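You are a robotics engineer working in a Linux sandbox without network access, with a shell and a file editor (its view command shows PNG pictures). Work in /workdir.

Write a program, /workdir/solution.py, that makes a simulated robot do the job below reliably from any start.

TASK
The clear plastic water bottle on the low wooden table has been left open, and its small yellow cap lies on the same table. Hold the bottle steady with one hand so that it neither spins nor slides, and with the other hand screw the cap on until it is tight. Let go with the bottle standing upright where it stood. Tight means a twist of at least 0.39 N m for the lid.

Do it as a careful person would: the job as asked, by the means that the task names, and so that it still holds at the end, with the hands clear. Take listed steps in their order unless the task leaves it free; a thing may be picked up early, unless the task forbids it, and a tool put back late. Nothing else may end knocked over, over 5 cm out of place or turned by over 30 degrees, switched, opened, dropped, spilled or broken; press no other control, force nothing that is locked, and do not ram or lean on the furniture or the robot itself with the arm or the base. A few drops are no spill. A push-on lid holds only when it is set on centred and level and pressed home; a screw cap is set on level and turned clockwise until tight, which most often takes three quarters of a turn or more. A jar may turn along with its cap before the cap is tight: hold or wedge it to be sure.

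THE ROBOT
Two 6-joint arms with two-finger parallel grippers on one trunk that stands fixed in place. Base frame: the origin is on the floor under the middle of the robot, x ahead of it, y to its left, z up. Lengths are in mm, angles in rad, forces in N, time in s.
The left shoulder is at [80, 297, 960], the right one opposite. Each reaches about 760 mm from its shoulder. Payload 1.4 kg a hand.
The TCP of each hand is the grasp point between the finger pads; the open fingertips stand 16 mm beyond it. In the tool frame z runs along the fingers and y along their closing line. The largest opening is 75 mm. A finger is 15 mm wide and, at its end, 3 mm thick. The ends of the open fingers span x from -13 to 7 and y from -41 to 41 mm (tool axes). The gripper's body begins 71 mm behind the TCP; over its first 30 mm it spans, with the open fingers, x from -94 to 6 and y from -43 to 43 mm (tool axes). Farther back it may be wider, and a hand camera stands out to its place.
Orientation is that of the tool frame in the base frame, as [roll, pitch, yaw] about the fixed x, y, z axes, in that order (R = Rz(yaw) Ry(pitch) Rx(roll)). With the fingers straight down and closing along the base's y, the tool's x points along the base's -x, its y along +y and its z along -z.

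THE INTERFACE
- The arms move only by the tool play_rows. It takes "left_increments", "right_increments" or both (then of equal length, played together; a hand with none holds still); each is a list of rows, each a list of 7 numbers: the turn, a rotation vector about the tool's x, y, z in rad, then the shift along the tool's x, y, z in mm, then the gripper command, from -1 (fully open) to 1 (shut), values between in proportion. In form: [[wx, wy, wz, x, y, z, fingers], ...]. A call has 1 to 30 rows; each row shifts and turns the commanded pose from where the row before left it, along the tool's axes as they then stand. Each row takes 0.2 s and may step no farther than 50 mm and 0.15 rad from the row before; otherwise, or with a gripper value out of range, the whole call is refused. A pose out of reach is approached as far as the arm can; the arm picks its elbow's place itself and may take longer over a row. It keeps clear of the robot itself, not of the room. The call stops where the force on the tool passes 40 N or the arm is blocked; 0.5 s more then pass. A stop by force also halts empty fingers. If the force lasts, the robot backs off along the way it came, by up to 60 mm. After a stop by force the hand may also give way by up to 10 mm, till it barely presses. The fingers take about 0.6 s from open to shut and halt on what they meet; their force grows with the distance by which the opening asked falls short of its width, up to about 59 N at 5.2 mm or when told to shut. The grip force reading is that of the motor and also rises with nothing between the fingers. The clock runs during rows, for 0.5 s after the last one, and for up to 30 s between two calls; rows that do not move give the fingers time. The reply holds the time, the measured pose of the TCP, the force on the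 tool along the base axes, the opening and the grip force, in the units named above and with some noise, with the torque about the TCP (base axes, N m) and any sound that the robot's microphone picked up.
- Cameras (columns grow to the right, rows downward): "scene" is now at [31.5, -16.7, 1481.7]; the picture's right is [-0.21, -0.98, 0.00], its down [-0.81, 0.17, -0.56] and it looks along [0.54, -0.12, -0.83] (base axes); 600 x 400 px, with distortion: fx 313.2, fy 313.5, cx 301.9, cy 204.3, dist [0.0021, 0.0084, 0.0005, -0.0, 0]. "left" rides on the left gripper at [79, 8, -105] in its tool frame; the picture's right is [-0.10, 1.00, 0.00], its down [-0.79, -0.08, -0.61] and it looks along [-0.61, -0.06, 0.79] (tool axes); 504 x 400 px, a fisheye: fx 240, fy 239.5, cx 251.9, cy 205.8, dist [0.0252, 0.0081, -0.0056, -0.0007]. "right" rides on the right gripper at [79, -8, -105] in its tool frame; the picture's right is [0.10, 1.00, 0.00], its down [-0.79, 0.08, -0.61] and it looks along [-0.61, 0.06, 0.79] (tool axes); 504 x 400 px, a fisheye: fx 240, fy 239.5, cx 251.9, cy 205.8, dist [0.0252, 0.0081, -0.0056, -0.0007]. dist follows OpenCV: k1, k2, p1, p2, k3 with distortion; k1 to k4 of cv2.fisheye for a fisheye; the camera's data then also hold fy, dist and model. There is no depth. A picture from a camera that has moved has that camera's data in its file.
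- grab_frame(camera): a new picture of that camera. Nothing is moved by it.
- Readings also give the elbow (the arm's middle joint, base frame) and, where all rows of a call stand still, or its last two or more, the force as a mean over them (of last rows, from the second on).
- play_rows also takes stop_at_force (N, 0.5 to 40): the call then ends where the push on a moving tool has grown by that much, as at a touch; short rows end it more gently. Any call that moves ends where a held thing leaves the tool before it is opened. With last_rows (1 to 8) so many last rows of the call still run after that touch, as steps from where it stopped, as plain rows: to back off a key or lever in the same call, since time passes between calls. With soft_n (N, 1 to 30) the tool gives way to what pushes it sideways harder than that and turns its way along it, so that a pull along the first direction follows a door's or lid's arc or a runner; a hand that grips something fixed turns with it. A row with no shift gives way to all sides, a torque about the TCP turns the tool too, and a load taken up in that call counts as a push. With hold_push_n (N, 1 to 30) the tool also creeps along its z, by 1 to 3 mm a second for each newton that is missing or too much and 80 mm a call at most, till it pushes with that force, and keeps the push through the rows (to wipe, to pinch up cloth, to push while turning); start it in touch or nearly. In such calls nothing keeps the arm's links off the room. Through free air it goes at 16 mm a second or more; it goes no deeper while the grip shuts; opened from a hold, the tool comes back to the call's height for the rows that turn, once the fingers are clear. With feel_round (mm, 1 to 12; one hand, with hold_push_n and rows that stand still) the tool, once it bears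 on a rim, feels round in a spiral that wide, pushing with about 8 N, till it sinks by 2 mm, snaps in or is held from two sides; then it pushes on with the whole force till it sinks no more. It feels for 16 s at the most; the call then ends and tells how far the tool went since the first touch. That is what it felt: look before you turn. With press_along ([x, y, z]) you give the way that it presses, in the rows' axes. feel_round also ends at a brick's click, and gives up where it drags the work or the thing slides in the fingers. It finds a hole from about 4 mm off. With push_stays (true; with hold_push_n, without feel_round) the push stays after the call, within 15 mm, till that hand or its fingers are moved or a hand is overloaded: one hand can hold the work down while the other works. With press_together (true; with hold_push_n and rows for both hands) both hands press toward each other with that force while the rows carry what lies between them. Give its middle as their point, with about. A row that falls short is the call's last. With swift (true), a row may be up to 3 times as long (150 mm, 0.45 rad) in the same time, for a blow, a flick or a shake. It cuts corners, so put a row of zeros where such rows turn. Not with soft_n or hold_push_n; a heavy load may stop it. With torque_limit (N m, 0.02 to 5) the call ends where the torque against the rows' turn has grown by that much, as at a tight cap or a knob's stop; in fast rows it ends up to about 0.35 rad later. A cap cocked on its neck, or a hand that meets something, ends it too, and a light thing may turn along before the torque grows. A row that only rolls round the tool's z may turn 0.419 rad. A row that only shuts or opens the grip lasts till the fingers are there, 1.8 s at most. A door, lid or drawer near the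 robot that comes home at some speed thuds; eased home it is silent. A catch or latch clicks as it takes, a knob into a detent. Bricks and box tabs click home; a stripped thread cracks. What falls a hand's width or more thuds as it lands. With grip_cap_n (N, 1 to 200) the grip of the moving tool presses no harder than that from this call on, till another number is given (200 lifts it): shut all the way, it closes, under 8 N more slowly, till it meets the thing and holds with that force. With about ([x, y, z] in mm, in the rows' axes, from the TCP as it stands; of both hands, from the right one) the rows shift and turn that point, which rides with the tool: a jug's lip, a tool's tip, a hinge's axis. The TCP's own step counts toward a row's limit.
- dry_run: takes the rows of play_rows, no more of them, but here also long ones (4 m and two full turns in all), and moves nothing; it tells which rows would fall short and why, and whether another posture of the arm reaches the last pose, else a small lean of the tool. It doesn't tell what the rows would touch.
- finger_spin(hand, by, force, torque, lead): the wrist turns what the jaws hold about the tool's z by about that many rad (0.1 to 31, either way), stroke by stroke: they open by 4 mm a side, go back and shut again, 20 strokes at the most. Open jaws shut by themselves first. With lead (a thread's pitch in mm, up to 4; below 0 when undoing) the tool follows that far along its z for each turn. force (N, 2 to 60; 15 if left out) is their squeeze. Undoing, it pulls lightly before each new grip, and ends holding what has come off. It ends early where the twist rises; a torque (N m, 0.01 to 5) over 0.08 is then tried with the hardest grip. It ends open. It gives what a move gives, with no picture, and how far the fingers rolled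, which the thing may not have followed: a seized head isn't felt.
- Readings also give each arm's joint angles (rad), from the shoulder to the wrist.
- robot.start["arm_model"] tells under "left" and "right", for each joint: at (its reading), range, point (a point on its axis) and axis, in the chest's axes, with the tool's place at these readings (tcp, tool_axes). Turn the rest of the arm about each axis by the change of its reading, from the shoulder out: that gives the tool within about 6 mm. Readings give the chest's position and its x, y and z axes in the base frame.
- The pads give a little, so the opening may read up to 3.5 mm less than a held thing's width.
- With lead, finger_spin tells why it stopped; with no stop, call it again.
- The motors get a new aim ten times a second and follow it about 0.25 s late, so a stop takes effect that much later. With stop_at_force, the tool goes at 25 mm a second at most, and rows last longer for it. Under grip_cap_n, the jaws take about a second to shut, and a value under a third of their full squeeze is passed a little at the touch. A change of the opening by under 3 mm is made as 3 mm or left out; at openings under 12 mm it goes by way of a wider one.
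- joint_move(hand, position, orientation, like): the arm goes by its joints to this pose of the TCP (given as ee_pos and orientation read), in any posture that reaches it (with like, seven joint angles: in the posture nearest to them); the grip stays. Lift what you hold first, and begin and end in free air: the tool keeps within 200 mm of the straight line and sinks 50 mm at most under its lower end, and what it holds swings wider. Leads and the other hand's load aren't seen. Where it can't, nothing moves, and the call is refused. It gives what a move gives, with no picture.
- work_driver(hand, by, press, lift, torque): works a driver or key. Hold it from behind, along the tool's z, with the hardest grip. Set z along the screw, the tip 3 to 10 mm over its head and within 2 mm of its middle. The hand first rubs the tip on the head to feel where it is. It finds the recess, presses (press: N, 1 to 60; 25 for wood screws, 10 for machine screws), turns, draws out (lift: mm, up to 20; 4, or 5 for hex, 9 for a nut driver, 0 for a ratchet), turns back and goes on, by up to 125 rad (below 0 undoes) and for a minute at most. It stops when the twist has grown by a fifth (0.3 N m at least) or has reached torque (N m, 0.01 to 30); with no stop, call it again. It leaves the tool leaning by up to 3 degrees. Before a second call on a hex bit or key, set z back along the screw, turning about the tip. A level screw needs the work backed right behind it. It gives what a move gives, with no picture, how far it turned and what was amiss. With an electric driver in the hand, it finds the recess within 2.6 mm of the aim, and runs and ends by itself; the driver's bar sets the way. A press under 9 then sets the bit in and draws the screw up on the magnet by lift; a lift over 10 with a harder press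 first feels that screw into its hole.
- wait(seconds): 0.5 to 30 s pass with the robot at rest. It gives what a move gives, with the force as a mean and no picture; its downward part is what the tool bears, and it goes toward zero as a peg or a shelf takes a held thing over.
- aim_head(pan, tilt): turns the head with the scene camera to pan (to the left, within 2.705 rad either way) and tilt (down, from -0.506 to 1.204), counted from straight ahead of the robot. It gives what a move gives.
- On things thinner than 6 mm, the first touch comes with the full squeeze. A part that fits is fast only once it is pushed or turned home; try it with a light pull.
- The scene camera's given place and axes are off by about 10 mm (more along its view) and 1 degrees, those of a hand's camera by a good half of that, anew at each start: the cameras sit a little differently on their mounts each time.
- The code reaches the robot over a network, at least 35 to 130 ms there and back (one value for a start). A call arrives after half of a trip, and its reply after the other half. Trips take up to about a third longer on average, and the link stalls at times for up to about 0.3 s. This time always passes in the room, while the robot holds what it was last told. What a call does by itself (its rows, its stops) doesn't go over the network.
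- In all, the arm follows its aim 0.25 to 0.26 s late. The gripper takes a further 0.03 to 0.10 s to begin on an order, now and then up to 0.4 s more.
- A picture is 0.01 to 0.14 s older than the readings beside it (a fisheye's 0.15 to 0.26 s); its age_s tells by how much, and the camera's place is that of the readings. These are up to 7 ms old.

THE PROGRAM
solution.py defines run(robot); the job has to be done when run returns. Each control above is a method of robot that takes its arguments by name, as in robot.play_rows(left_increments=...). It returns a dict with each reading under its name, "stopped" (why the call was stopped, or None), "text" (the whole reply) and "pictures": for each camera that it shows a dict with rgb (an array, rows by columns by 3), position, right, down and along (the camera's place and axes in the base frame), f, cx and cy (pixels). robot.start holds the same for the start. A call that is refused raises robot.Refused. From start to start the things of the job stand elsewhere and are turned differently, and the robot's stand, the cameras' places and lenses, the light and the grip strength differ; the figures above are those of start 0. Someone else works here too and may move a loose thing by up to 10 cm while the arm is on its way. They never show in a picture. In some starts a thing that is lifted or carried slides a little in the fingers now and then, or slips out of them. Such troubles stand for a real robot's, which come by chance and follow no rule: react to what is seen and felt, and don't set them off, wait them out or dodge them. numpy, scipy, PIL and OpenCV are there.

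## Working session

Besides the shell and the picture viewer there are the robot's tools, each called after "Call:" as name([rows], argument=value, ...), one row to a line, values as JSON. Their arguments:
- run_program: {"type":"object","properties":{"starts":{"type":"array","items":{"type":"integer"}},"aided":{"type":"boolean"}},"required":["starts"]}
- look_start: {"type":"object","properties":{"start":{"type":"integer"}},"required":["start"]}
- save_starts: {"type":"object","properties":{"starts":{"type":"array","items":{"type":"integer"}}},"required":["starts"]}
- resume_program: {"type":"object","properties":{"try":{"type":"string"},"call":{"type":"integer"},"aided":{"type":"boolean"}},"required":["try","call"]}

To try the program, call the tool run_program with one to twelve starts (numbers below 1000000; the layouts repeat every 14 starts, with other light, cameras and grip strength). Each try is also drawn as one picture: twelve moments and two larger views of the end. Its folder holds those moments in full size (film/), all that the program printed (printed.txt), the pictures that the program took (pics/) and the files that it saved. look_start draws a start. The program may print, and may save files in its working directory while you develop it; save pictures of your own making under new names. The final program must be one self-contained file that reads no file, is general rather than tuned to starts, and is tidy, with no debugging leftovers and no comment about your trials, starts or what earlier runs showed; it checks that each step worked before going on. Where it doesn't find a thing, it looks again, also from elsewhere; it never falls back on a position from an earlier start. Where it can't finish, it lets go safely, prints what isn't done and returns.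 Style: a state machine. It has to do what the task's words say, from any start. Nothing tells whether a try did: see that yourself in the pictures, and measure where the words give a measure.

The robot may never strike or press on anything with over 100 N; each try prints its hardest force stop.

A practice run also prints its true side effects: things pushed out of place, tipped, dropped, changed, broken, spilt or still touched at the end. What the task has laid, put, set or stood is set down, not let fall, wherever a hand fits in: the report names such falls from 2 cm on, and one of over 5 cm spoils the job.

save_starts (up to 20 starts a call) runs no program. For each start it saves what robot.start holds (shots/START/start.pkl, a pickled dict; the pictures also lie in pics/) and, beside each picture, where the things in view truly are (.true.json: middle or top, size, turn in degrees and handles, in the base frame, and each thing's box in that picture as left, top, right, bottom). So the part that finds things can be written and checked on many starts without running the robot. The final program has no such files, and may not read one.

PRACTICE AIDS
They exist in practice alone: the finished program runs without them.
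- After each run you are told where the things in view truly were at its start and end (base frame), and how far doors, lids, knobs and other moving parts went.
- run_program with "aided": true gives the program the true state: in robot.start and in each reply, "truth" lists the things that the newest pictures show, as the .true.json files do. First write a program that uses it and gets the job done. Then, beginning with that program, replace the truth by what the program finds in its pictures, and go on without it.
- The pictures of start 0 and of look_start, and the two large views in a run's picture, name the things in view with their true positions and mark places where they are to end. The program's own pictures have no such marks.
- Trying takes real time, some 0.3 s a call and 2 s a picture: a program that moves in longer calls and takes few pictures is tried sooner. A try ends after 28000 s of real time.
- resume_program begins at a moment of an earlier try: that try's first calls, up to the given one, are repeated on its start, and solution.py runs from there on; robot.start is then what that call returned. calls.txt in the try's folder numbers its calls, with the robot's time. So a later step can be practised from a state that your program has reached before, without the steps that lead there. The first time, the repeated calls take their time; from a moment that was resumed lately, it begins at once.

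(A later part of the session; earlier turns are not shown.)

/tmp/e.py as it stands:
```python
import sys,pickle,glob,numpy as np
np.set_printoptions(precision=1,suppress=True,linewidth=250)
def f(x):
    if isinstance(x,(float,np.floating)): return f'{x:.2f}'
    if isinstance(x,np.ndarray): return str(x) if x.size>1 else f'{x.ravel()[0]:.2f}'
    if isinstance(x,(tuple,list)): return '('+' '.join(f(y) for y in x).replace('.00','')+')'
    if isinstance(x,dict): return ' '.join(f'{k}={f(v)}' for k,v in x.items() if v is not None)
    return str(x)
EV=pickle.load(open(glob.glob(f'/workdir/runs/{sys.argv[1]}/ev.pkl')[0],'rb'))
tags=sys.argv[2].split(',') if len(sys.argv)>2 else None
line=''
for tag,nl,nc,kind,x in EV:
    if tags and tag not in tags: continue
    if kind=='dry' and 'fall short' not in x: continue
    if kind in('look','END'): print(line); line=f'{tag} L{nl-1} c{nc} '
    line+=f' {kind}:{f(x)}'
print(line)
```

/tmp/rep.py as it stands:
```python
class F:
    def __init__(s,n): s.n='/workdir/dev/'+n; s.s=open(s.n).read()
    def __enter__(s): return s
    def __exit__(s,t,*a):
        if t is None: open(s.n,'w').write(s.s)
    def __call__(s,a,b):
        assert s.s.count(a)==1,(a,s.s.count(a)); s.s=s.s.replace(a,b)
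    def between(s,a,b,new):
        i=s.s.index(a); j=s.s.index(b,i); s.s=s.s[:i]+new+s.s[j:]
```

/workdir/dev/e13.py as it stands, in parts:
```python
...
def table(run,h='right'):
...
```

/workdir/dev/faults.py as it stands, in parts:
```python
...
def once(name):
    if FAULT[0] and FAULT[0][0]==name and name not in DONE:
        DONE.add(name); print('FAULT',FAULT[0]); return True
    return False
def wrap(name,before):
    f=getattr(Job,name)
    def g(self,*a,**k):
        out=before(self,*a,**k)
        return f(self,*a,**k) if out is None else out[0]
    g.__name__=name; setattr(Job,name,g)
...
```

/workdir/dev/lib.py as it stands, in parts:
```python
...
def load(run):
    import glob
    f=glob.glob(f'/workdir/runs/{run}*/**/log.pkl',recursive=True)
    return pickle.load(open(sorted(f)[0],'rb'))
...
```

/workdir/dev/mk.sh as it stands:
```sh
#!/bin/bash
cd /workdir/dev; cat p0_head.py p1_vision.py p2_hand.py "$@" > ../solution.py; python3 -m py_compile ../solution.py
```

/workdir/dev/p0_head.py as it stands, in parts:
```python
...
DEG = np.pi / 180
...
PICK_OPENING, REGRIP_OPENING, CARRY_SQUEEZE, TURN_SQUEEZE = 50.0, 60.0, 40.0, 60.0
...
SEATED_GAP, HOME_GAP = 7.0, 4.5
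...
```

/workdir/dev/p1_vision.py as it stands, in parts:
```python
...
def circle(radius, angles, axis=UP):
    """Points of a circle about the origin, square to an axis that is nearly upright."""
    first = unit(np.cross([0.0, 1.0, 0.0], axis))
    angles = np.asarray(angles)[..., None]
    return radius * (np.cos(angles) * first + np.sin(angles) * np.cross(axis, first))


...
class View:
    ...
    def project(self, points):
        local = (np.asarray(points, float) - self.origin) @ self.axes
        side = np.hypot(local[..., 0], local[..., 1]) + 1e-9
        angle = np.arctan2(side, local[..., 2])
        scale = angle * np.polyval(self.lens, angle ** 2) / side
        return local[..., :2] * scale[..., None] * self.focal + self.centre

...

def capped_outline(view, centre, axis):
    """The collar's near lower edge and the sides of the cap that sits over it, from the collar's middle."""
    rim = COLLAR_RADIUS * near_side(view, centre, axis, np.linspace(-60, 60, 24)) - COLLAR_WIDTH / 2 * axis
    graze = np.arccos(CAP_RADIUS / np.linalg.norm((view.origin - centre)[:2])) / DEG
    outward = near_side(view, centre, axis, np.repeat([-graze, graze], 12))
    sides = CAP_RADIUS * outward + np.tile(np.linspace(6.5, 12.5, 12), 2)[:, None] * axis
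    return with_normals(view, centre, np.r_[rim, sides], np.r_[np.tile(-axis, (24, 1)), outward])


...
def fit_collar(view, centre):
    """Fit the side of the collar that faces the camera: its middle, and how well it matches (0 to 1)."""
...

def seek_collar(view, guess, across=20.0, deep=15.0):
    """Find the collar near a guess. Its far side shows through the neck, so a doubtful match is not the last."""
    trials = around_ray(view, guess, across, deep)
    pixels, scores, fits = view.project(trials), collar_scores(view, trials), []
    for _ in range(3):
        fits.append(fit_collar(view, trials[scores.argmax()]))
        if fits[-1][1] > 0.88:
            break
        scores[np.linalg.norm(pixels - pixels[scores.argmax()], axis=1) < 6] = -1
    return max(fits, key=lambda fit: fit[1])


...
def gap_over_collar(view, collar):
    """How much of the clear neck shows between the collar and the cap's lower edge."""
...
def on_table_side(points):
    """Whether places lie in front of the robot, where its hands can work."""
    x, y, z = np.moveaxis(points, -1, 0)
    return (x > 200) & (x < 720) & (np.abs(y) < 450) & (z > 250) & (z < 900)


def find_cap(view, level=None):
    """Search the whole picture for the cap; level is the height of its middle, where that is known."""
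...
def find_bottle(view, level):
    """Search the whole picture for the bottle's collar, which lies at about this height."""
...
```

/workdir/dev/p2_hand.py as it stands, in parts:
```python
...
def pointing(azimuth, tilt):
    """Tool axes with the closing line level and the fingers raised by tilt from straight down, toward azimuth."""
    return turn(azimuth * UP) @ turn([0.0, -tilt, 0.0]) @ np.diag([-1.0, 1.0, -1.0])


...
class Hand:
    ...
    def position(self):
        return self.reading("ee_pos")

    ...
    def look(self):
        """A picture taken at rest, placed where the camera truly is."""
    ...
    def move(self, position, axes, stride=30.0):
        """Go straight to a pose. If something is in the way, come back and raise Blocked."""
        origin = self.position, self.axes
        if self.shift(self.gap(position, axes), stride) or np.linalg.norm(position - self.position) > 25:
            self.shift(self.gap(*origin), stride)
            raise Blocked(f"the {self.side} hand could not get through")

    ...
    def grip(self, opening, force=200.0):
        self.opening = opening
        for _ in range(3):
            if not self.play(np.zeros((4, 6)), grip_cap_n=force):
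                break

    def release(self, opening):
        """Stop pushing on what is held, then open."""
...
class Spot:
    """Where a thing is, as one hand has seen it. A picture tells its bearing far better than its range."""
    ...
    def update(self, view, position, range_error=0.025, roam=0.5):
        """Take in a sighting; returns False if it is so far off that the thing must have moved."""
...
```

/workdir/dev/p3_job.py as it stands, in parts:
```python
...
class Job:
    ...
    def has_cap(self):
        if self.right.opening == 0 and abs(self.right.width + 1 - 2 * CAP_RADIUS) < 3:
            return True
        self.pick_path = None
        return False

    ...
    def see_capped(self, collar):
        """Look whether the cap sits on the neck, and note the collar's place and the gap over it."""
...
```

Call:
run_program(starts=[4206,4212,4200,4201,4208,4209,4213,4207], aided=true)

```text
start 4206: the program ran to its end; ended at 200 s after 164 calls; force stops 0; side effects: none; picture: runs/022_start4206/film.png
truly, at the start (base frame, mm): water bottle middle [512.0, 77.0, 556.0], turned 75.0 degrees
truly, at the end (base frame, mm): water bottle middle [515.0, 76.0, 556.0], turned 76.0 degrees; lid middle [515.0, 76.0, 660.0], turned -63.0 degrees; storage bin lid middle [772.0, 15.0, 645.0], turned 180.0 degrees; paper bundle middle [774.0, 138.0, 566.0], turned -88.0 degrees; paper bundle middle [771.0, 138.0, 546.0], turned -90.0 degrees; paper bundle middle [770.0, 136.0, 525.0], turned -90.0 degrees; storage bin middle [772.0, 15.0, 550.0], turned 180.0 degrees; paper bundle middle [775.0, 139.0, 506.0], turned -90.0 degrees; paper bundle middle [773.0, -107.0, 564.0], turned -88.0 degrees; paper bundle middle [772.0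, 139.0, 485.0], turned -90.0 degrees; paper bundle middle [773.0, -105.0, 540.0], turned -89.0 degrees; paper bundle middle [773.0, 137.0, 463.0], turned -89.0 degrees; paper bundle middle [770.0, -106.0, 515.0], turned -91.0 degrees; paper bundle middle [775.0, -105.0, 490.0], turned -89.0 degrees; paper bundle middle [772.0, -104.0, 465.0], turned -89.0 degrees
truly, parts that move: printer front door turns from 0 (shut) to 88 (open) degrees: -0 at the start, -0 to -0 on the way, -0 at the end
FAULT ('room',)
Done: the cap is tight, at about 0.56 N m, and the bottle stands free.
survey locate_bottle hold_bottle locate_cap take_cap locate_cap take_cap locate_bottle hold_bottle find_neck S T T T T turn_cap check_home let_go

start 4212: the program ran to its end; ended at 118 s after 107 calls; force stops 0; side effects: none; picture: runs/022_start4212/film.png
truly, at the start (base frame, mm): water bottle middle [447.0, 155.0, 556.0], turned -126.0 degrees
truly, at the end (base frame, mm): water bottle middle [446.0, 154.0, 556.0], turned -126.0 degrees; lid middle [446.0, 154.0, 663.0], turned -152.0 degrees; storage bin lid middle [722.0, -35.0, 645.0], turned 180.0 degrees; paper bundle middle [724.0, 88.0, 566.0], turned -88.0 degrees; paper bundle middle [721.0, 88.0, 546.0], turned -90.0 degrees; paper bundle middle [720.0, 86.0, 525.0], turned -90.0 degrees; paper bundle middle [725.0, 89.0, 506.0], turned -90.0 degrees
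truly, parts that move: printer front door turns from 0 (shut) to 88 (open) degrees: -0 at the start, -0 to -0 on the way, -0 at the end; printer paper tray slides from 0 (shut) to 290 (open) mm: 0 at the start, 0 to 0 on the way, 0 at the end
FAULT ('drop_aim',)
Not done, the cap is not known to be tight on the standing bottle: there is no room for the hand round the cap.
.. aim_cap locate_cap take_cap locate_cap take_cap stand_down

start 4200: the program ran to its end; ended at 232 s after 193 calls; force stops 0; side effects: none; picture: runs/022_start4200/film.png
truly, at the start (base frame, mm): water bottle middle [477.0, 97.0, 556.0], turned -153.0 degrees; lid middle [490.0, -70.0, 456.0], turned 180.0 degrees; storage bin lid middle [772.0, -35.0, 645.0], turned 180.0 degrees; printer front door middle [461.0, -505.0, 598.0], turned to -0.0 degrees (shut 0.0, open 88.0)
truly, at the end (base frame, mm): water bottle middle [481.0, 95.0, 556.0], turned -152.0 degrees; lid middle [481.0, 95.0, 660.0], turned -59.0 degrees; storage bin lid middle [772.0, -35.0, 645.0], turned 180.0 degrees; paper bundle middle [774.0, 88.0, 566.0], turned -88.0 degrees; paper bundle middle [771.0, 88.0, 546.0], turned -90.0 degrees; paper bundle middle [770.0, 86.0, 525.0], turned -90.0 degrees; paper bundle middle [775.0, 89.0, 506.0], turned -90.0 degrees; storage bin middle [772.0, -35.0, 550.0], turned 180.0 degrees; paper bundle middle [772.0, 89.0, 485.0], turned -90.0 degrees; paper bundle middle [773.0, 87.0, 463.0], turned -89.0 degrees; paper bundle middle [773.0, -157.0, 564.0], turned -88.0 degrees
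truly, parts that move: printer front door turns from 0 (shut) to 88 (open) degrees: -0 at the start, -0 to -0 on the way, -0 at the end
FAULT ('drop_neck', 0.5)
Done: the cap is tight, at about 0.57 N m, and the bottle stands free.
.. locate_cap take_cap find_neck S T T T T T turn_cap check_home let_go

start 4201: the program ran to its end; ended at 240 s after 194 calls; force stops 0; side effects: none; picture: runs/022_start4201/film.png
truly, at the start (base frame, mm): water bottle middle [430.0, 140.0, 556.0], turned 116.0 degrees; lid middle [440.0, -20.0, 456.0], turned -180.0 degrees; storage bin lid middle [722.0, 15.0, 645.0], turned -180.0 degrees; paper bundle middle [723.0, -105.0, 540.0], turned -89.0 degrees; printer front door middle [411.0, -455.0, 598.0], turned to -0.0 degrees (shut 0.0, open 88.0); paper bundle middle [720.0, -106.0, 515.0], turned -91.0 degrees; storage bin middle [722.0, 15.0, 550.0], turned -180.0 degrees
truly, at the end (base frame, mm): water bottle middle [435.0, 142.0, 556.0], turned 117.0 degrees; lid middle [435.0, 142.0, 660.0], turned -77.0 degrees; storage bin lid middle [722.0, 15.0, 645.0], turned -180.0 degrees; paper bundle middle [724.0, 138.0, 566.0], turned -88.0 degrees; paper bundle middle [721.0, 138.0, 546.0], turned -90.0 degrees; paper bundle middle [720.0, 137.0, 525.0], turned -90.0 degrees; paper bundle middle [725.0, 139.0, 506.0], turned -90.0 degrees; storage bin middle [722.0, 15.0, 550.0], turned -180.0 degrees; paper bundle middle [722.0, 139.0, 485.0], turned -90.0 degrees; paper bundle middle [723.0, 138.0, 463.0], turned -89.0 degrees; paper bundle middle [723.0, -106.0, 564.0], turned -88.0 degrees; paper bundle middle [723.0, -105.0, 540.0], turned -89.0 degrees
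truly, parts that move: printer front door turns from 0 (shut) to 88 (open) degrees: -0 at the start, -0 to -0 on the way, -0 at the end
FAULT ('drop_neck', 0.7)
Done: the cap is tight, at about 0.62 N m, and the bottle stands free.
.. locate_cap take_cap find_neck S T T T T T T turn_cap check_home let_go

start 4208: the program ran to its end; ended at 88 s after 79 calls; force stops 0; side effects: water bottle/cap on the floor; picture: runs/022_start4208/film.png
truly, at the start (base frame, mm): water bottle middle [457.0, 117.0, 556.0], turned -154.0 degrees; lid middle [440.0, -70.0, 456.0], turned 180.0 degrees; storage bin lid middle [722.0, -35.0, 645.0], turned 180.0 degrees; printer front door middle [411.0, -505.0, 598.0], turned to -0.0 degrees (shut 0.0, open 88.0)
truly, at the end (base frame, mm): water bottle middle [452.0, 115.0, 556.0], turned -153.0 degrees; printer front door middle [411.0, -505.0, 598.0], turned to -0.0 degrees (shut 0.0, open 88.0); paper bundle middle [724.0, 88.0, 566.0], turned -88.0 degrees; storage bin lid middle [722.0, -35.0, 645.0], turned 180.0 degrees; paper bundle middle [721.0, 88.0, 546.0], turned -90.0 degrees; paper bundle middle [723.0, -157.0, 564.0], turned -88.0 degrees; paper bundle middle [720.0, 86.0, 525.0], turned -90.0 degrees; printed page middle [575.0, -505.0, 655.0], its own corners [[435.0, -397.0, 655.0], [435.0, -613.0, 655.0], [714.0, -613.0, 655.0], [714.0, -397.0, 655.0]], 100% lying open; paper bundle middle [723.0, -155.0, 540.0], turned -89.0 degrees; paper bundle middle [725.0, 89.0, 506.0], turned -90.0 degrees; paper bundle middle [722.0, 89.0, 485.0], turned -90.0 degrees; paper bundle middle [720.0, -156.0, 515.0], turned -91.0 degrees; paper bundle middle [723.0, 87.0, 463.0], turned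 -89.0 degrees; paper bundle middle [725.0, -155.0, 490.0], turned -89.0 degrees; storage bin middle [722.0, -35.0, 550.0], turned 180.0 degrees
truly, parts that move: printer front door turns from 0 (shut) to 88 (open) degrees: -0 at the start, -0 to -0 on the way, -0 at the end; printer paper tray slides from 0 (shut) to 290 (open) mm: 0 at the start, 0 to 0 on the way, 0 at the end
FAULT ('drop_neck', 0.85)
Not done, the cap is not known to be tight on the standing bottle: the right hand could not get through.
.. locate_cap stand_down

start 4209: the program ran to its end; ended at 236 s after 184 calls; force stops 0; side effects: none; picture: runs/022_start4209/film.png
truly, at the start (base frame, mm): water bottle middle [483.0, 121.0, 556.0], turned 49.0 degrees; lid middle [490.0, -120.0, 456.0], turned 180.0 degrees
truly, at the end (base frame, mm): water bottle middle [484.0, 119.0, 556.0], turned 40.0 degrees; lid middle [484.0, 119.0, 660.0], turned -38.0 degrees; paper bundle middle [774.0, 38.0, 566.0], turned -88.0 degrees; paper bundle middle [771.0, 38.0, 546.0], turned -90.0 degrees; storage bin lid middle [772.0, -85.0, 645.0], turned 180.0 degrees; paper bundle middle [770.0, 36.0, 525.0], turned -90.0 degrees; paper bundle middle [775.0, 39.0, 506.0], turned -90.0 degrees; paper bundle middle [772.0, 39.0, 485.0], turned -90.0 degrees; paper bundle middle [773.0, 37.0, 463.0], turned -89.0 degrees; storage bin middle [772.0, -85.0, 550.0], turned 180.0 degrees
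FAULT ('drop_neck', 1.0)
Done: the cap is tight, at about 0.57 N m, and the bottle stands free.
.. locate_cap take_cap find_neck S T T T T T turn_cap check_home let_go

start 4213: the program ran to its end; ended at 92 s after 80 calls; force stops 0; side effects: none; picture: runs/022_start4213/film.png
truly, at the start (base frame, mm): water bottle middle [450.0, 70.0, 556.0], turned 69.0 degrees; lid middle [440.0, -120.0, 456.0], turned 180.0 degrees; storage bin lid middle [722.0, -85.0, 645.0], turned 180.0 degrees
truly, at the end (base frame, mm): water bottle middle [451.0, 69.0, 556.0], turned 69.0 degrees; lid middle [451.0, 69.0, 663.0], turned -149.0 degrees; storage bin lid middle [722.0, -85.0, 645.0], turned 180.0 degrees; paper bundle middle [723.0, -207.0, 564.0], turned -88.0 degrees; printer front door middle [411.0, -555.0, 598.0], turned to -0.0 degrees (shut 0.0, open 88.0); printed page middle [575.0, -555.0, 655.0], its own corners [[435.0, -447.0, 655.0], [435.0, -663.0, 655.0], [714.0, -663.0, 655.0], [714.0, -447.0, 655.0]], 100% lying open; paper bundle middle [723.0, -205.0, 540.0], turned -89.0 degrees; paper bundle middle [720.0, -206.0, 515.0], turned -91.0 degrees; paper bundle middle [725.0, -205.0, 490.0], turned -89.0 degrees; storage bin middle [722.0, -85.0, 550.0], turned 180.0 degrees; paper bundle middle [724.0, 38.0, 566.0], turned -88.0 degrees; paper bundle middle [721.0, 38.0, 546.0], turned -90.0 degrees; paper bundle middle [722.0, -204.0, 465.0], turned -89.0 degrees; laser printer middle [597.0, -555.0, 570.0], turned -90.0 degrees; paper bundle middle [720.0, 36.0, 525.0], turned -90.0 degrees; paper bundle middle [725.0, 39.0, 506.0], turned -90.0 degrees
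truly, parts that move: printer front door turns from 0 (shut) to 88 (open) degrees: -0 at the start, -0 to -0 on the way, -0 at the end; printer paper tray slides from 0 (shut) to 290 (open) mm: 0 at the start, 0 to 0 on the way, 0 at the end
FAULT ('drop_aim',)
Not done, the cap is not known to be tight on the standing bottle: there is no room for the hand round the cap.
.. aim_cap locate_cap take_cap locate_cap take_cap stand_down

start 4207: the program ran to its end; ended at 208 s after 167 calls; force stops 0; side effects: none; picture: runs/022_start4207/film.png
truly, at the start (base frame, mm): water bottle middle [451.0, 23.0, 556.0], turned 87.0 degrees; storage bin lid middle [722.0, -85.0, 645.0], turned 180.0 degrees; paper bundle middle [724.0, 38.0, 566.0], turned -88.0 degrees; lid middle [440.0, -120.0, 456.0], turned 180.0 degrees; paper bundle middle [721.0, 38.0, 546.0], turned -90.0 degrees
truly, at the end (base frame, mm): water bottle middle [454.0, 22.0, 556.0], turned 87.0 degrees; lid middle [454.0, 22.0, 660.0], turned -63.0 degrees; storage bin lid middle [722.0, -85.0, 645.0], turned 180.0 degrees; paper bundle middle [724.0, 38.0, 566.0], turned -88.0 degrees; paper bundle middle [721.0, 38.0, 546.0], turned -90.0 degrees; paper bundle middle [720.0, 36.0, 525.0], turned -90.0 degrees; paper bundle middle [725.0, 39.0, 506.0], turned -90.0 degrees; storage bin middle [722.0, -85.0, 550.0], turned 180.0 degrees; paper bundle middle [722.0, 39.0, 485.0], turned -90.0 degrees; paper bundle middle [723.0, -207.0, 564.0], turned -88.0 degrees; paper bundle middle [723.0, 37.0, 463.0], turned -89.0 degrees; paper bundle middle [723.0, -205.0, 540.0], turned -89.0 degrees; paper bundle middle [720.0, -206.0, 515.0], turned -91.0 degrees
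FAULT ('drop_neck', 0.6)
Done: the cap is tight, at about 0.55 N m, and the bottle stands free.
.. locate_cap take_cap find_neck S T T T T turn_cap check_home let_go
```

```bash
cd /workdir; for s in 4212 4213 4208 4209; do echo == $s; python3 /tmp/e.py 022_start$s locate_cap,take_cap,stand_down | tail -12 | cut -c1-420; done
```

```text
== 4212
take_cap L10 c35  END:held=[ 3.5 -0.  14. ] tilt=45.00 turned=0 twist=0.00 miss:[ 0.  -0.6  0.1] miss:[-3.6 -1.9 -2.9]
locate_cap L13 c50  look:(right [409.3 -81.3 724. ] water bottle=((446 154 556) -126 0) lid=((446 154 663) -152 0)) find_cap:None miss:[-0.4 -1.5  0.6]
locate_cap L14 c52  look:(right [ 437.7 -187.   727.1] water bottle=((446 154 556) -126 0) lid=((446 154 663) -152 0)) find_cap:None miss:[-1.3  0.3  0.3]
locate_cap L15 c54  look:(right [388.1  59.7 727.1] water bottle=((446 154 556) -126 0) lid=((446 154 663) -152 0)) find_cap:[634.2 476.8 371.3] update:(True [579.7 381.7 456.6])
locate_cap L15 c54  END:held=[ 3.5 -0.  14. ] tilt=45.00 turned=0 twist=0.00 stroke=[80. 45.] neck=[448.2 164.8 655. ] miss:[-1.6 -0.7 -0.5] miss:[-0.7  2.5 -3. ]
take_cap L15 c58  END:held=[ 3.5 -0.  14. ] tilt=45.00 turned=0 twist=0.00 stroke=[80. 45.] neck=[448.2 164.8 655. ] dry:right hand would fall short: row 1 (row 1: the arm can't take that pose from this posture; short by 297.0 mm and 0.524 rad; no clear posture reaches the last pose from here) miss:[ 1.7 -0.4 -3. ]
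locate_cap L16 c60  look:(right [ 440.  -186.4  723.5] water bottle=((446 154 556) -126 0) lid=((446 154 663) -152 0)) find_cap:None miss:[-2.9  0.5  1.9]
locate_cap L17 c62  look:(right [387.1  59.6 728.1] water bottle=((446 154 556) -126 0) lid=((446 154 663) -152 0)) find_cap:None miss:[3.4 3.1 1. ]
locate_cap L18 c64  look:(right [ 401.4 -162.6  727.5] water bottle=((446 154 556) -126 0) lid=((446 154 663) -152 0)) find_cap:None miss:[-1.7 -0.2  0.7]
locate_cap L19 c66  look:(right [357.7 128.2 726.9] water bottle=((446 154 556) -126 0) lid=((446 154 663) -152 0)) find_cap:[756.2 349.7 330. ] update:(True [635.2 278.  456. ])
locate_cap L19 c66  END:held=[ 3.5 -0.  14. ] tilt=45.00 turned=0 twist=0.00 stroke=[80. 45.] neck=[448.2 164.8 655. ] miss:[0. 0. 0.] miss:[-2.4 -1.3 -2.4] miss:[-1.5 -4.5 -5. ]
stand_down L19 c70  END:held=[ 3.5 -0.  14. ] tilt=45.00 turned=0 twist=0.00 stroke=[80. 45.] neck=[448.2 164.8 655. ]
== 4213
locate_cap L7 c18  look:(right [ 406.6 -130.2  726. ] water bottle=((450 70 557) 69 0) lid=((440 -120 456) 180 0)) find_cap:[ 441.7 -115.   449.2] update:(True [ 437.4 -116.9  461.8])
locate_cap L7 c18  END:turned=0 twist=0.00 miss:[-0.2 -0.1  0.2] miss:[ 1.6  1.5 -0.6]
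take_cap L8 c21  look:(right [ 390.3 -133.1  585.3] water bottle=((450 70 557) 69 0) lid=((440 -120 456) 180 0)) seek:([ 448.8 -111.1  450.1] 0.97) update:(True [ 440.7 -114.4  456.8]) miss:[ 1.2 -0.4 -0.2]
take_cap L9 c23  look:(right [ 411.9 -125.8  520.6] water bottle=((450 70 557) 69 0) lid=((440 -120 456) 180 0)) seek:([ 447.2 -113.8  454.1] 0.97) update:(True [ 443.5 -115.   455.9]) miss:[ 0.7 -0.3  1.1] settle:1.32
take_cap L10 c25  look:(right [ 437.5 -117.6  483.3] water bottle=((450 70 557) 69 0) lid=((440 -120 456) 180 0)) seek:([ 444.4 -115.3  457.3] 0.90) update:(True [ 443.6 -115.5  457.3]) settle:0.52 miss:[-1.5 -1.1 -1.5] miss:[-1.4 -0.6 -1.2] miss:[-1.3  0.2 -1.5] miss:[-0.3 -0.1 -0.5]
take_cap L10 c31  END:held=[ 4.5 -0.  13.5] tilt=45.00 turned=0 twist=0.00 miss:[-0.4  0.2 -2.1] miss:[-0.7 -2.3 -1.6]
locate_cap L13 c46  look:(right [ 413.  -132.9  726. ] water bottle=((451 69 556) 69 0) lid=((451 69 663) -149 0)) find_cap:[646.4 424.5 411. ] update:(True [606.7 351.9 461.3])
locate_cap L13 c46  END:held=[ 4.5 -0.  13.5] tilt=45.00 turned=0 twist=0.00 stroke=[80. 25.] neck=[448.9  79.2 652.9] miss:[-3.3 -0.4 -1.4] miss:[ 0.4 -0.1 -1.4]
take_cap L13 c50  END:held=[ 4.5 -0.  13.5] tilt=45.00 turned=0 twist=0.00 stroke=[80. 25.] neck=[448.9  79.2 652.9] dry:right hand would fall short: row 1 (row 1: the arm can't take that pose from this posture; short by 303.0 mm and 0.017 rad; no clear posture reaches the last pose from here) miss:[ 2.1 -0.4  1.1]
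locate_cap L14 c52  look:(right [ 439.9 -235.4  728.7] water bottle=((451 69 556) 69 0) lid=((451 69 663) -149 0)) find_cap:[607.  621.3 388.3] update:(True [564.9 475.2 460.4])
locate_cap L14 c52  END:held=[ 4.5 -0.  13.5] tilt=45.00 turned=0 twist=0.00 stroke=[80. 25.] neck=[448.9  79.2 652.9] miss:[0. 0. 0.] miss:[-1.4  0.2 -2. ] miss:[-0.3 -0.1 -1. ]
stand_down L14 c56  END:held=[ 4.5 -0.  13.5] tilt=45.00 turned=0 twist=0.00 stroke=[80. 25.] neck=[448.9  79.2 652.9]
== 4208
 miss:[ 0.4 -1.7 -0.7]
locate_cap L7 c21  look:(right [409.8 -87.9 731.1] water bottle=((457 116 557) -154 0) lid=((440 -70 456) 180 0)) find_cap:[440.7 -68.2 452.6] update:(True [439.  -69.  457.7])
locate_cap L7 c21  END:turned=0 twist=0.00 miss:[2.5 1.2 2.5] miss:[-0.   1.7  2.4]
take_cap L8 c24  look:(right [390.6 -85.5 584.1] water bottle=((457 116 557) -154 0) lid=((440 -70 456) 180 0)) seek:([448.2 -65.  446.3] 0.88) update:(True [442.1 -67.6 451.5]) miss:[-1.1  0.6  1.3]
take_cap L9 c26  look:(right [411.  -77.9 516.9] water bottle=((457 116 557) -154 0) lid=((440 -70 456) 180 0)) seek:([446.  -65.6 450.8] 0.93) update:(True [443.3 -66.8 451.9]) miss:[-1.5  0.6 -0.3] settle:1.65
take_cap L10 c28  look:(right [435.4 -68.5 478.8] water bottle=((457 116 557) -154 0) lid=((440 -70 456) 180 0)) seek:([443.4 -66.8 453.5] 0.86) update:(True [442.9 -67.  453.5]) settle:1.18 miss:[-5.4 -2.8 -3.5] miss:[-2.8 -1.7  0. ] miss:[-2.4 -2.2 -1.1] miss:[-1.3 -0.9  0.2]
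take_cap L10 c34  END:held=[ 4.7  0.  14.1] tilt=45.00 turned=0 twist=0.00 miss:[-2.  -0.3 -0. ] odd:(heard: thud, thud) miss:[-4.  -3.2 -0.4]
locate_cap L11 c42  look:(right [409.  -85.2 731.2] water bottle=((457 116 557) -154 0)) find_cap:None miss:[ 0.8 -1.5 -0.6]
locate_cap L12 c44  look:(right [ 440.1 -192.4  731.1] water bottle=((457 116 557) -154 0)) find_cap:None miss:[-2.   0.  -0.8]
locate_cap L13 c46  look:(right [395.8  21.6 731. ] water bottle=((457 116 557) -154 0)) find_cap:None miss:[-0.2 -0.6  0.3]
locate_cap L14 c48  look:(right [ 399.7 -172.9  731.9] water bottle=((457 116 557) -154 0)) find_cap:None odd:(right hand out of reach, approached as far as the arm can: row 9 (row 9: the arm would meet the other arm; short by 4.0 mm and 0.017 rad)) miss:[-1.3 -5.6  2. ] miss:[ 0.3  0.1 -4.6] miss:[-2.5  1.7 -0.9] miss:[-1.4  0.3  0.7] miss:[-3.3 -1.9 -0.2]
stand_down L14 c56  END:held=[ 4.7  0.  14.1] tilt=45.00 turned=0 twist=0.00 neck=[458.  111.2 646.7]
== 4209
locate_cap L7 c22  look:(right [ 457.9 -129.   736.8] water bottle=((484 121 557) 49 0) lid=((490 -120 456) 180 0)) find_cap:[ 493.7 -113.7  453.4] update:(True [ 490.9 -114.9  461.8])
locate_cap L7 c22  END:turned=0 twist=0.00 miss:[1.4 1.3 1.2] miss:[-0.5 -0.7  0.4]
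take_cap L8 c25  look:(right [ 442.6 -133.   585.5] water bottle=((484 121 557) 49 0) lid=((490 -120 456) 180 0)) seek:([ 497.  -109.4  457.5] 0.90) update:(True [ 492.4 -111.5  461.1]) miss:[0.2 0.9 1.1]
take_cap L9 c27  look:(right [ 462.3 -121.5  525.5] water bottle=((484 121 557) 49 0) lid=((490 -120 456) 180 0)) seek:([ 494.4 -107.   460.7] 0.91) update:(True [ 492.3 -108.4  461.6]) miss:[ 0.1 -0.6  0.7] settle:0.90
take_cap L10 c29  look:(right [ 485.9 -111.2  489.6] water bottle=((484 121 557) 49 0) lid=((490 -120 456) 180 0)) seek:([ 492.6 -108.5  463.5] 0.99) update:(True [ 491.9 -108.8  463.5]) settle:0.53 miss:[-3.6 -1.8 -3.9] miss:[-1.2 -1.7 -1.9] miss:[-0.9  0.  -0.9] miss:[-0.5 -0.8 -0.5]
take_cap L10 c35  END:held=[ 3.9 -0.  13.4] tilt=45.00 turned=0 twist=0.00 miss:[-1.9 -0.2  0.1] odd:(heard: thud) miss:[-1.3 -0.3 -0.2]
locate_cap L11 c43  look:(right [ 460.8 -123.9  737.3] water bottle=((484 121 556) 49 0) lid=((445 29 456) -148 0)) find_cap:[454.6  53.9 422.9] update:(True [446.7  34.2 459.7])
locate_cap L11 c43  END:held=[ 3.9 -0.  13.4] tilt=45.00 turned=0 twist=0.00 neck=[479.7 122.  652.2] miss:[-0.6  1.7  0.9] miss:[-0.1  0.5  0.6]
take_cap L12 c46  look:(right [402.5   9.6 584.8] water bottle=((484 121 556) 49 0) lid=((445 29 456) -148 0)) seek:([451.1  46.5 458.8] 0.88) update:(True [447.5  43.7 461.7]) miss:[0.6 1.1 1.1]
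take_cap L13 c48  look:(right [420.6  28.5 527.3] water bottle=((484 121 556) 49 0) lid=((445 29 456) -148 0)) seek:([446.8  45.4 463.8] 0.93) update:(True [446.2  44.8 463.9]) miss:[-0.   1.2  0.8] settle:1.40
take_cap L14 c50  look:(right [440.6  42.5 491.9] water bottle=((484 121 556) 49 0) lid=((445 29 456) -148 0)) seek:([444.9  44.3 466. ] 0.95) update:(True [445.1  44.4 465.7]) settle:0.41 miss:[-2.5 -3.6 -4.4] miss:[-3.2 -1.8 -2.6] miss:[-1.1 -1.  -2. ] miss:[-0.6 -0.2 -1.8]
take_cap L14 c56  END:held=[ 3.3 -0.  13.5] tilt=45.00 turned=0 twist=0.00 neck=[479.7 122.  652.2]
```

```bash
cd /workdir/dev; cat > /tmp/fp.py <<'E'
import sys,pickle,numpy as np,cv2
sys.path.insert(0,'/workdir'); import importlib.util
src=''.join(open('/workdir/dev/'+f).read() for f in('p0_head.py','p1_vision.py')); G={}; exec(src,G)
ims=[]
for run,i,p in (('022_start4212',15,[634.2,476.8,371.3]),('022_start4212',19,[756.2,349.7,330]),('022_start4213',13,[646.4,424.5,411]),('022_start4213',14,[607,621.3,388.3])):
    l=pickle.load(open(f'/workdir/runs/{run}/log.pkl','rb'))[i]
    v=G['View'].__new__(G['View']); v.__dict__.update(l['view'])
    im=v.rgb.copy(); c=v.project(np.array(p)); cv2.circle(im,tuple(int(x) for x in c),22,(255,0,0),1); ims.append(im)
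cv2.imwrite('/tmp/a.png',np.vstack([np.hstack(ims[:2]),np.hstack(ims[2:])])[...,::-1])
E
python3 /tmp/fp.py
```

```text
(no output)
```

View /tmp/a.png

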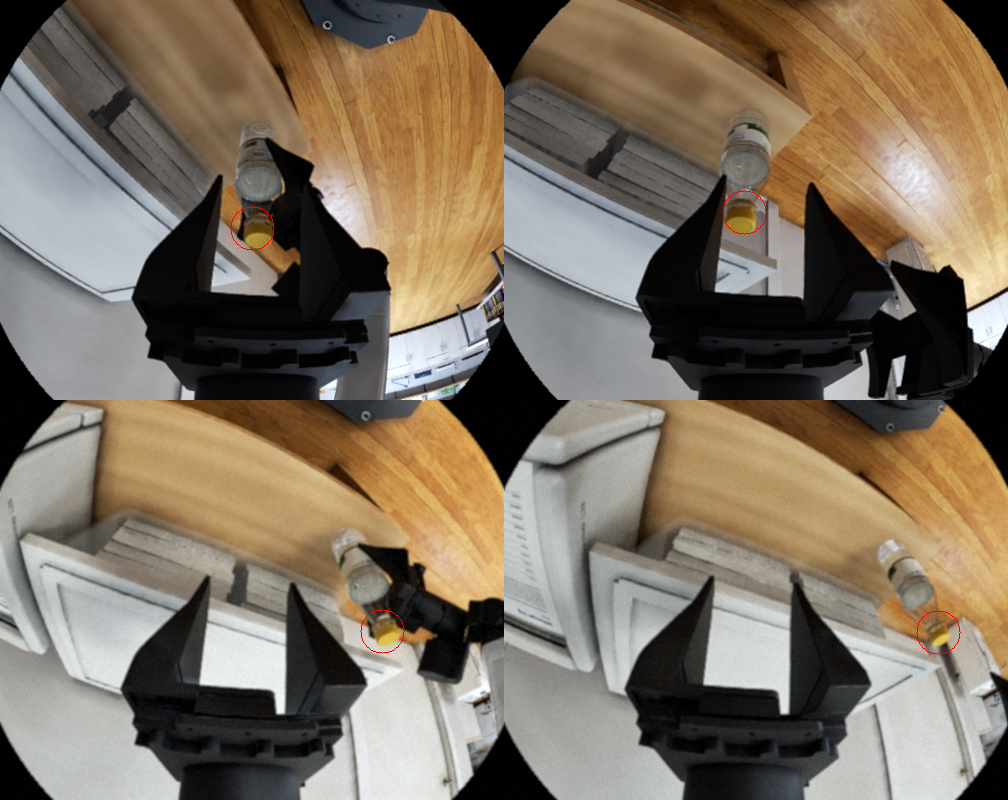

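```bash
cd /workdir/dev; cp p3_job.py p3_job_v3.bak; cp p1_vision.py p1_vision_v3.bak; cp p2_hand.py p2_hand_v3.bak; python3 - <<'E'
import sys; sys.path.insert(0,'/tmp')
from rep import F
with F('p1_vision.py') as r:
    r('''def find_cap(view, level=None):
    """Search the whole picture for the cap; level is the height of its middle, where that is known."""
''','''def find_cap(view, before=None):
    """Search the whole picture for the cap. If it was seen before, it is sought at that height and not far off."""
''')
    r('''        places = places[on_table_side(places) & (True if level is None else np.abs(places[:, 2] - level) < 45)]
''','''        places = places[on_table_side(places)]
        if before is not None:
            places = places[(np.abs(places[:, 2] - before[2]) < 45) & (np.linalg.norm(places - before, axis=1) < 300)]
''')
    r('# ---------------------------------------------------------------- geometry','\n\n# ---------------------------------------------------------------- geometry')
with F('p2_hand.py') as r:
    r('''    def reaches(self, poses):''','''    def look_from(self, position, axes):
        """A picture from this pose, or None if the hand cannot get there."""
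        if not self.reaches([(position, axes)]):
            return None
        try:
            self.move(position, axes)
        except Blocked:
            return None
        return self.look()

    def reaches(self, poses):''')
with F('p3_job.py') as r:
    r('''            pose = self.home + offset, pointing(azimuth * DEG, 40 * DEG)
            if self.left.reaches([pose]):
                self.left.move(*pose)
                view = self.left.look()
                place = find_bottle(view, level)
                if place is not None:
                    self.bottle = Spot(place, 25.0)
                    self.bottle.update(view, fit_collar(view, place)[0], range_error=0.06)
                    return self.hold_bottle
''','''            view = self.left.look_from(self.home + offset, pointing(azimuth * DEG, 40 * DEG))
            place = find_bottle(view, level) if view else None
            if place is not None:
                self.bottle = Spot(place, 25.0)
                self.bottle.update(view, fit_collar(view, place)[0], range_error=0.06)
                return self.hold_bottle
''')
    r('''            pose = np.r_[middle[:2] + offset, height], pointing(azimuth * DEG, 10 * DEG)
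            if hand.reaches([pose]):
                hand.move(*pose)
                view = hand.look()
                place = find_cap(view, self.home[2])
                if place is not None:
                    self.cap = Spot(place, 100.0)
                    self.cap.doubt[2, 2], self.cap.position[2] = 8.0 ** 2, self.home[2]
                    self.cap.update(view, place)
                    return self.take_cap
''','''            view = hand.look_from(np.r_[middle[:2] + offset, height], pointing(azimuth * DEG, 10 * DEG))
            place = find_cap(view, self.home) if view else None
            if place is not None:
                self.cap = Spot(place, 100.0)
                self.cap.doubt[2, 2], self.cap.position[2] = 8.0 ** 2, self.home[2]
                self.cap.update(view, place)
                return self.take_cap
''')
    r('''stride=15.0)
            if not self.has_cap():
                return self.locate_cap
''','''stride=15.0)
            if not self.has_cap():
                return self.check_neck
''')
    r('''tries=4)
            if not self.has_cap():
                return self.locate_cap
''','''tries=4)
            if not self.has_cap():
                return self.check_neck
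''')
    r('''                break
        if not self.has_cap():
            return self.locate_cap
        view = hand.look()
''','''                break
        if not self.has_cap():
            return self.check_neck
        view = hand.look()
''')
    r('''            self.stroke_ends = [Spot(self.neck.position, 3.0), Spot(self.neck.position, 3.0)]
            self.pick_path, self.stroke_goal, self.torques, self.twist, self.turned = None, None, [], 0.0, 0.0
            return self.turn_cap
''','''            self.begin_turning()
            return self.turn_cap
''')
    r('''        self.stroke = self.plan_stroke()
        return self.aim_cap
''','''        return self.aim_cap
''')
    r('''    def turn_cap(self):''','''    def check_neck(self):
        """The cap has left the fingers: it may have dropped onto the neck, or else onto the table."""
        self.right.release(REGRIP_OPENING)
        if not self.see_capped(self.neck):
            return self.locate_cap
        self.begin_turning()
        return self.regrip

    def turn_cap(self):''')
    r('''            if match > 0.55:
                collar.update(view, place, range_error=0.035, roam=1.5)
                self.gap = min(gap_over_collar(view, place), SEATED_GAP)
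                return True
''','''            gap = gap_over_collar(view, place)
            if match > 0.55 and np.isfinite(gap):
                collar.update(view, place, range_error=0.035, roam=1.5)
                self.gap = min(gap, SEATED_GAP)
                return True
''')
    r('''    def plan_stroke(self):''','''    def begin_turning(self):
        """The cap sits on the neck: plan the strokes and start counting the turn and the twist."""
        self.stroke, self.stroke_goal = self.plan_stroke(), None
        self.stroke_ends = [Spot(self.neck.position, 3.0), Spot(self.neck.position, 3.0)]
        self.pick_path, self.torques, self.twist, self.turned = None, [], 0.0, 0.0

    def plan_stroke(self):''')
with F('dbg.py') as r:
    r("stand_down loosen_cap'","stand_down loosen_cap check_neck'")
with F('faults.py') as r:
    r("def f_neck(self):","""def f_set(self):
    if once('drop_set'): self.right.grip(40.0); self.right.grip(0.0,CARRY_SQUEEZE)
wrap('set_on',f_set)
def f_neck(self):""")
E
python3 - <<'E'
import pickle,glob,numpy as np
g=[]
for f in glob.glob('/workdir/runs/0[12][0-9]*/ev.pkl'):
    if f.split('/')[-2]<'018': continue
    g+=[(t,x) for t,nl,nc,k,x in pickle.load(open(f,'rb')) if k=='gap_over_collar' and t!='set_on']
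v=np.array([x for t,x in g]); print(len(v),np.sum(~np.isfinite(v)),np.percentile(v[np.isfinite(v)],[0,5,50,95,99,100]))
for tag in('check_home',): print(np.sort([round(x,1) for t,x in g if t==tag]))
E
```

```text
494 0 [1.72426796 2.44737238 3.74033051 5.58033293 5.8673624  6.29533424]
[2.  2.  2.4 2.5 2.6 2.6 2.6 2.6 2.6 2.6 2.6 2.6 2.7 2.7 2.7 2.8 2.8 2.9
 2.9 2.9 2.9 2.9 3.  3.  3.  3.  3.  3.  3.1 3.1 3.1 3.2 3.2 3.2 3.3 3.3
 3.4 3.5 3.8 3.8]
```

```bash
cd /workdir/dev; cat > /tmp/fp2.py <<'E'
import sys,pickle,numpy as np,cv2,glob
src=''.join(open('/workdir/dev/'+f).read() for f in('p0_head.py','p1_vision.py')); G={}; exec(src,G)
res=[];pos=[]
for f in sorted(glob.glob('/workdir/runs/02[01]*/ev.pkl'))+sorted(glob.glob('/workdir/runs/019*/ev.pkl')):
    EV=pickle.load(open(f,'rb')); L=pickle.load(open(f.replace('ev.pkl','log.pkl'),'rb'))
    for tag,nl,nc,k,x in EV:
        if tag=='find_neck' and k=='seek_collar':
            l=L[nl-1]; v=G['View'].__new__(G['View']); v.__dict__.update(l['view'])
            for ac in(10,25):
                p,m=G['seek'](v,G['capped_outline'],x[0],ac,.7*ac)
                res.append((ac,round(m,2),round(G['gap_over_collar'](v,p),1),round(np.linalg.norm(p-x[0]))))
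        if k=='seek' and tag in('regrip','check_home','let_go'): pos.append(x[1])
r=np.array(res); print(len(r)); print(sorted(res,key=lambda a:-a[1])[:15]); print(np.percentile(pos,[0,1,5,25,50]),np.sort(pos)[:10])
E
python3 /tmp/fp2.py
```

```text
138
[(10, 0.79, inf, 3), (25, 0.79, inf, 3), (10, 0.79, inf, 2), (25, 0.79, inf, 6), (10, 0.77, inf, 16), (25, 0.77, inf, 16), (10, 0.73, inf, 3), (25, 0.73, inf, 3), (25, 0.73, inf, 3), (10, 0.71, inf, 5), (25, 0.71, inf, 5), (10, 0.71, inf, 9), (10, 0.69, inf, 3), (25, 0.69, inf, 16), (25, 0.69, inf, 19)]
[0.         0.70958333 0.77708333 0.875      0.91666667] [0.         0.6875     0.6875     0.70833333 0.72916667 0.72916667
 0.72916667 0.75       0.75       0.75      ]
```

```bash
cd /workdir/dev; cat >> /tmp/fp2.py <<'E'
print([a for a in res if a[1]>0.55 and np.isfinite(a[2])], sum(a[1]>0.55 for a in res), sum(np.isfinite(a[2]) for a in res))
E
python3 /tmp/fp2.py | tail -1
```

```text
[(10, 0.56, 0.0, 2), (25, 0.56, 0.0, 2)] 69 8
```

```bash
cd /workdir/dev; python3 - <<'E'
import sys; sys.path.insert(0,'/tmp')
from rep import F
with F('p3_job.py') as r:
    r("if match > 0.55 and np.isfinite(gap):","if match > 0.6 and 0.5 < gap < np.inf:")
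E
cat > fl.py <<'E'
FAULTS={12:('drop_aim',),13:('drop_aim',),0:('drop_set',),1:('drop_set',),7:('drop_set',),8:('drop_neck',0.85),9:('drop_neck',1.0),3:('drop_set',)}
E
./mk.sh p3_job.py dbg.py faults.py fl.py
```

```text
(no output)
```

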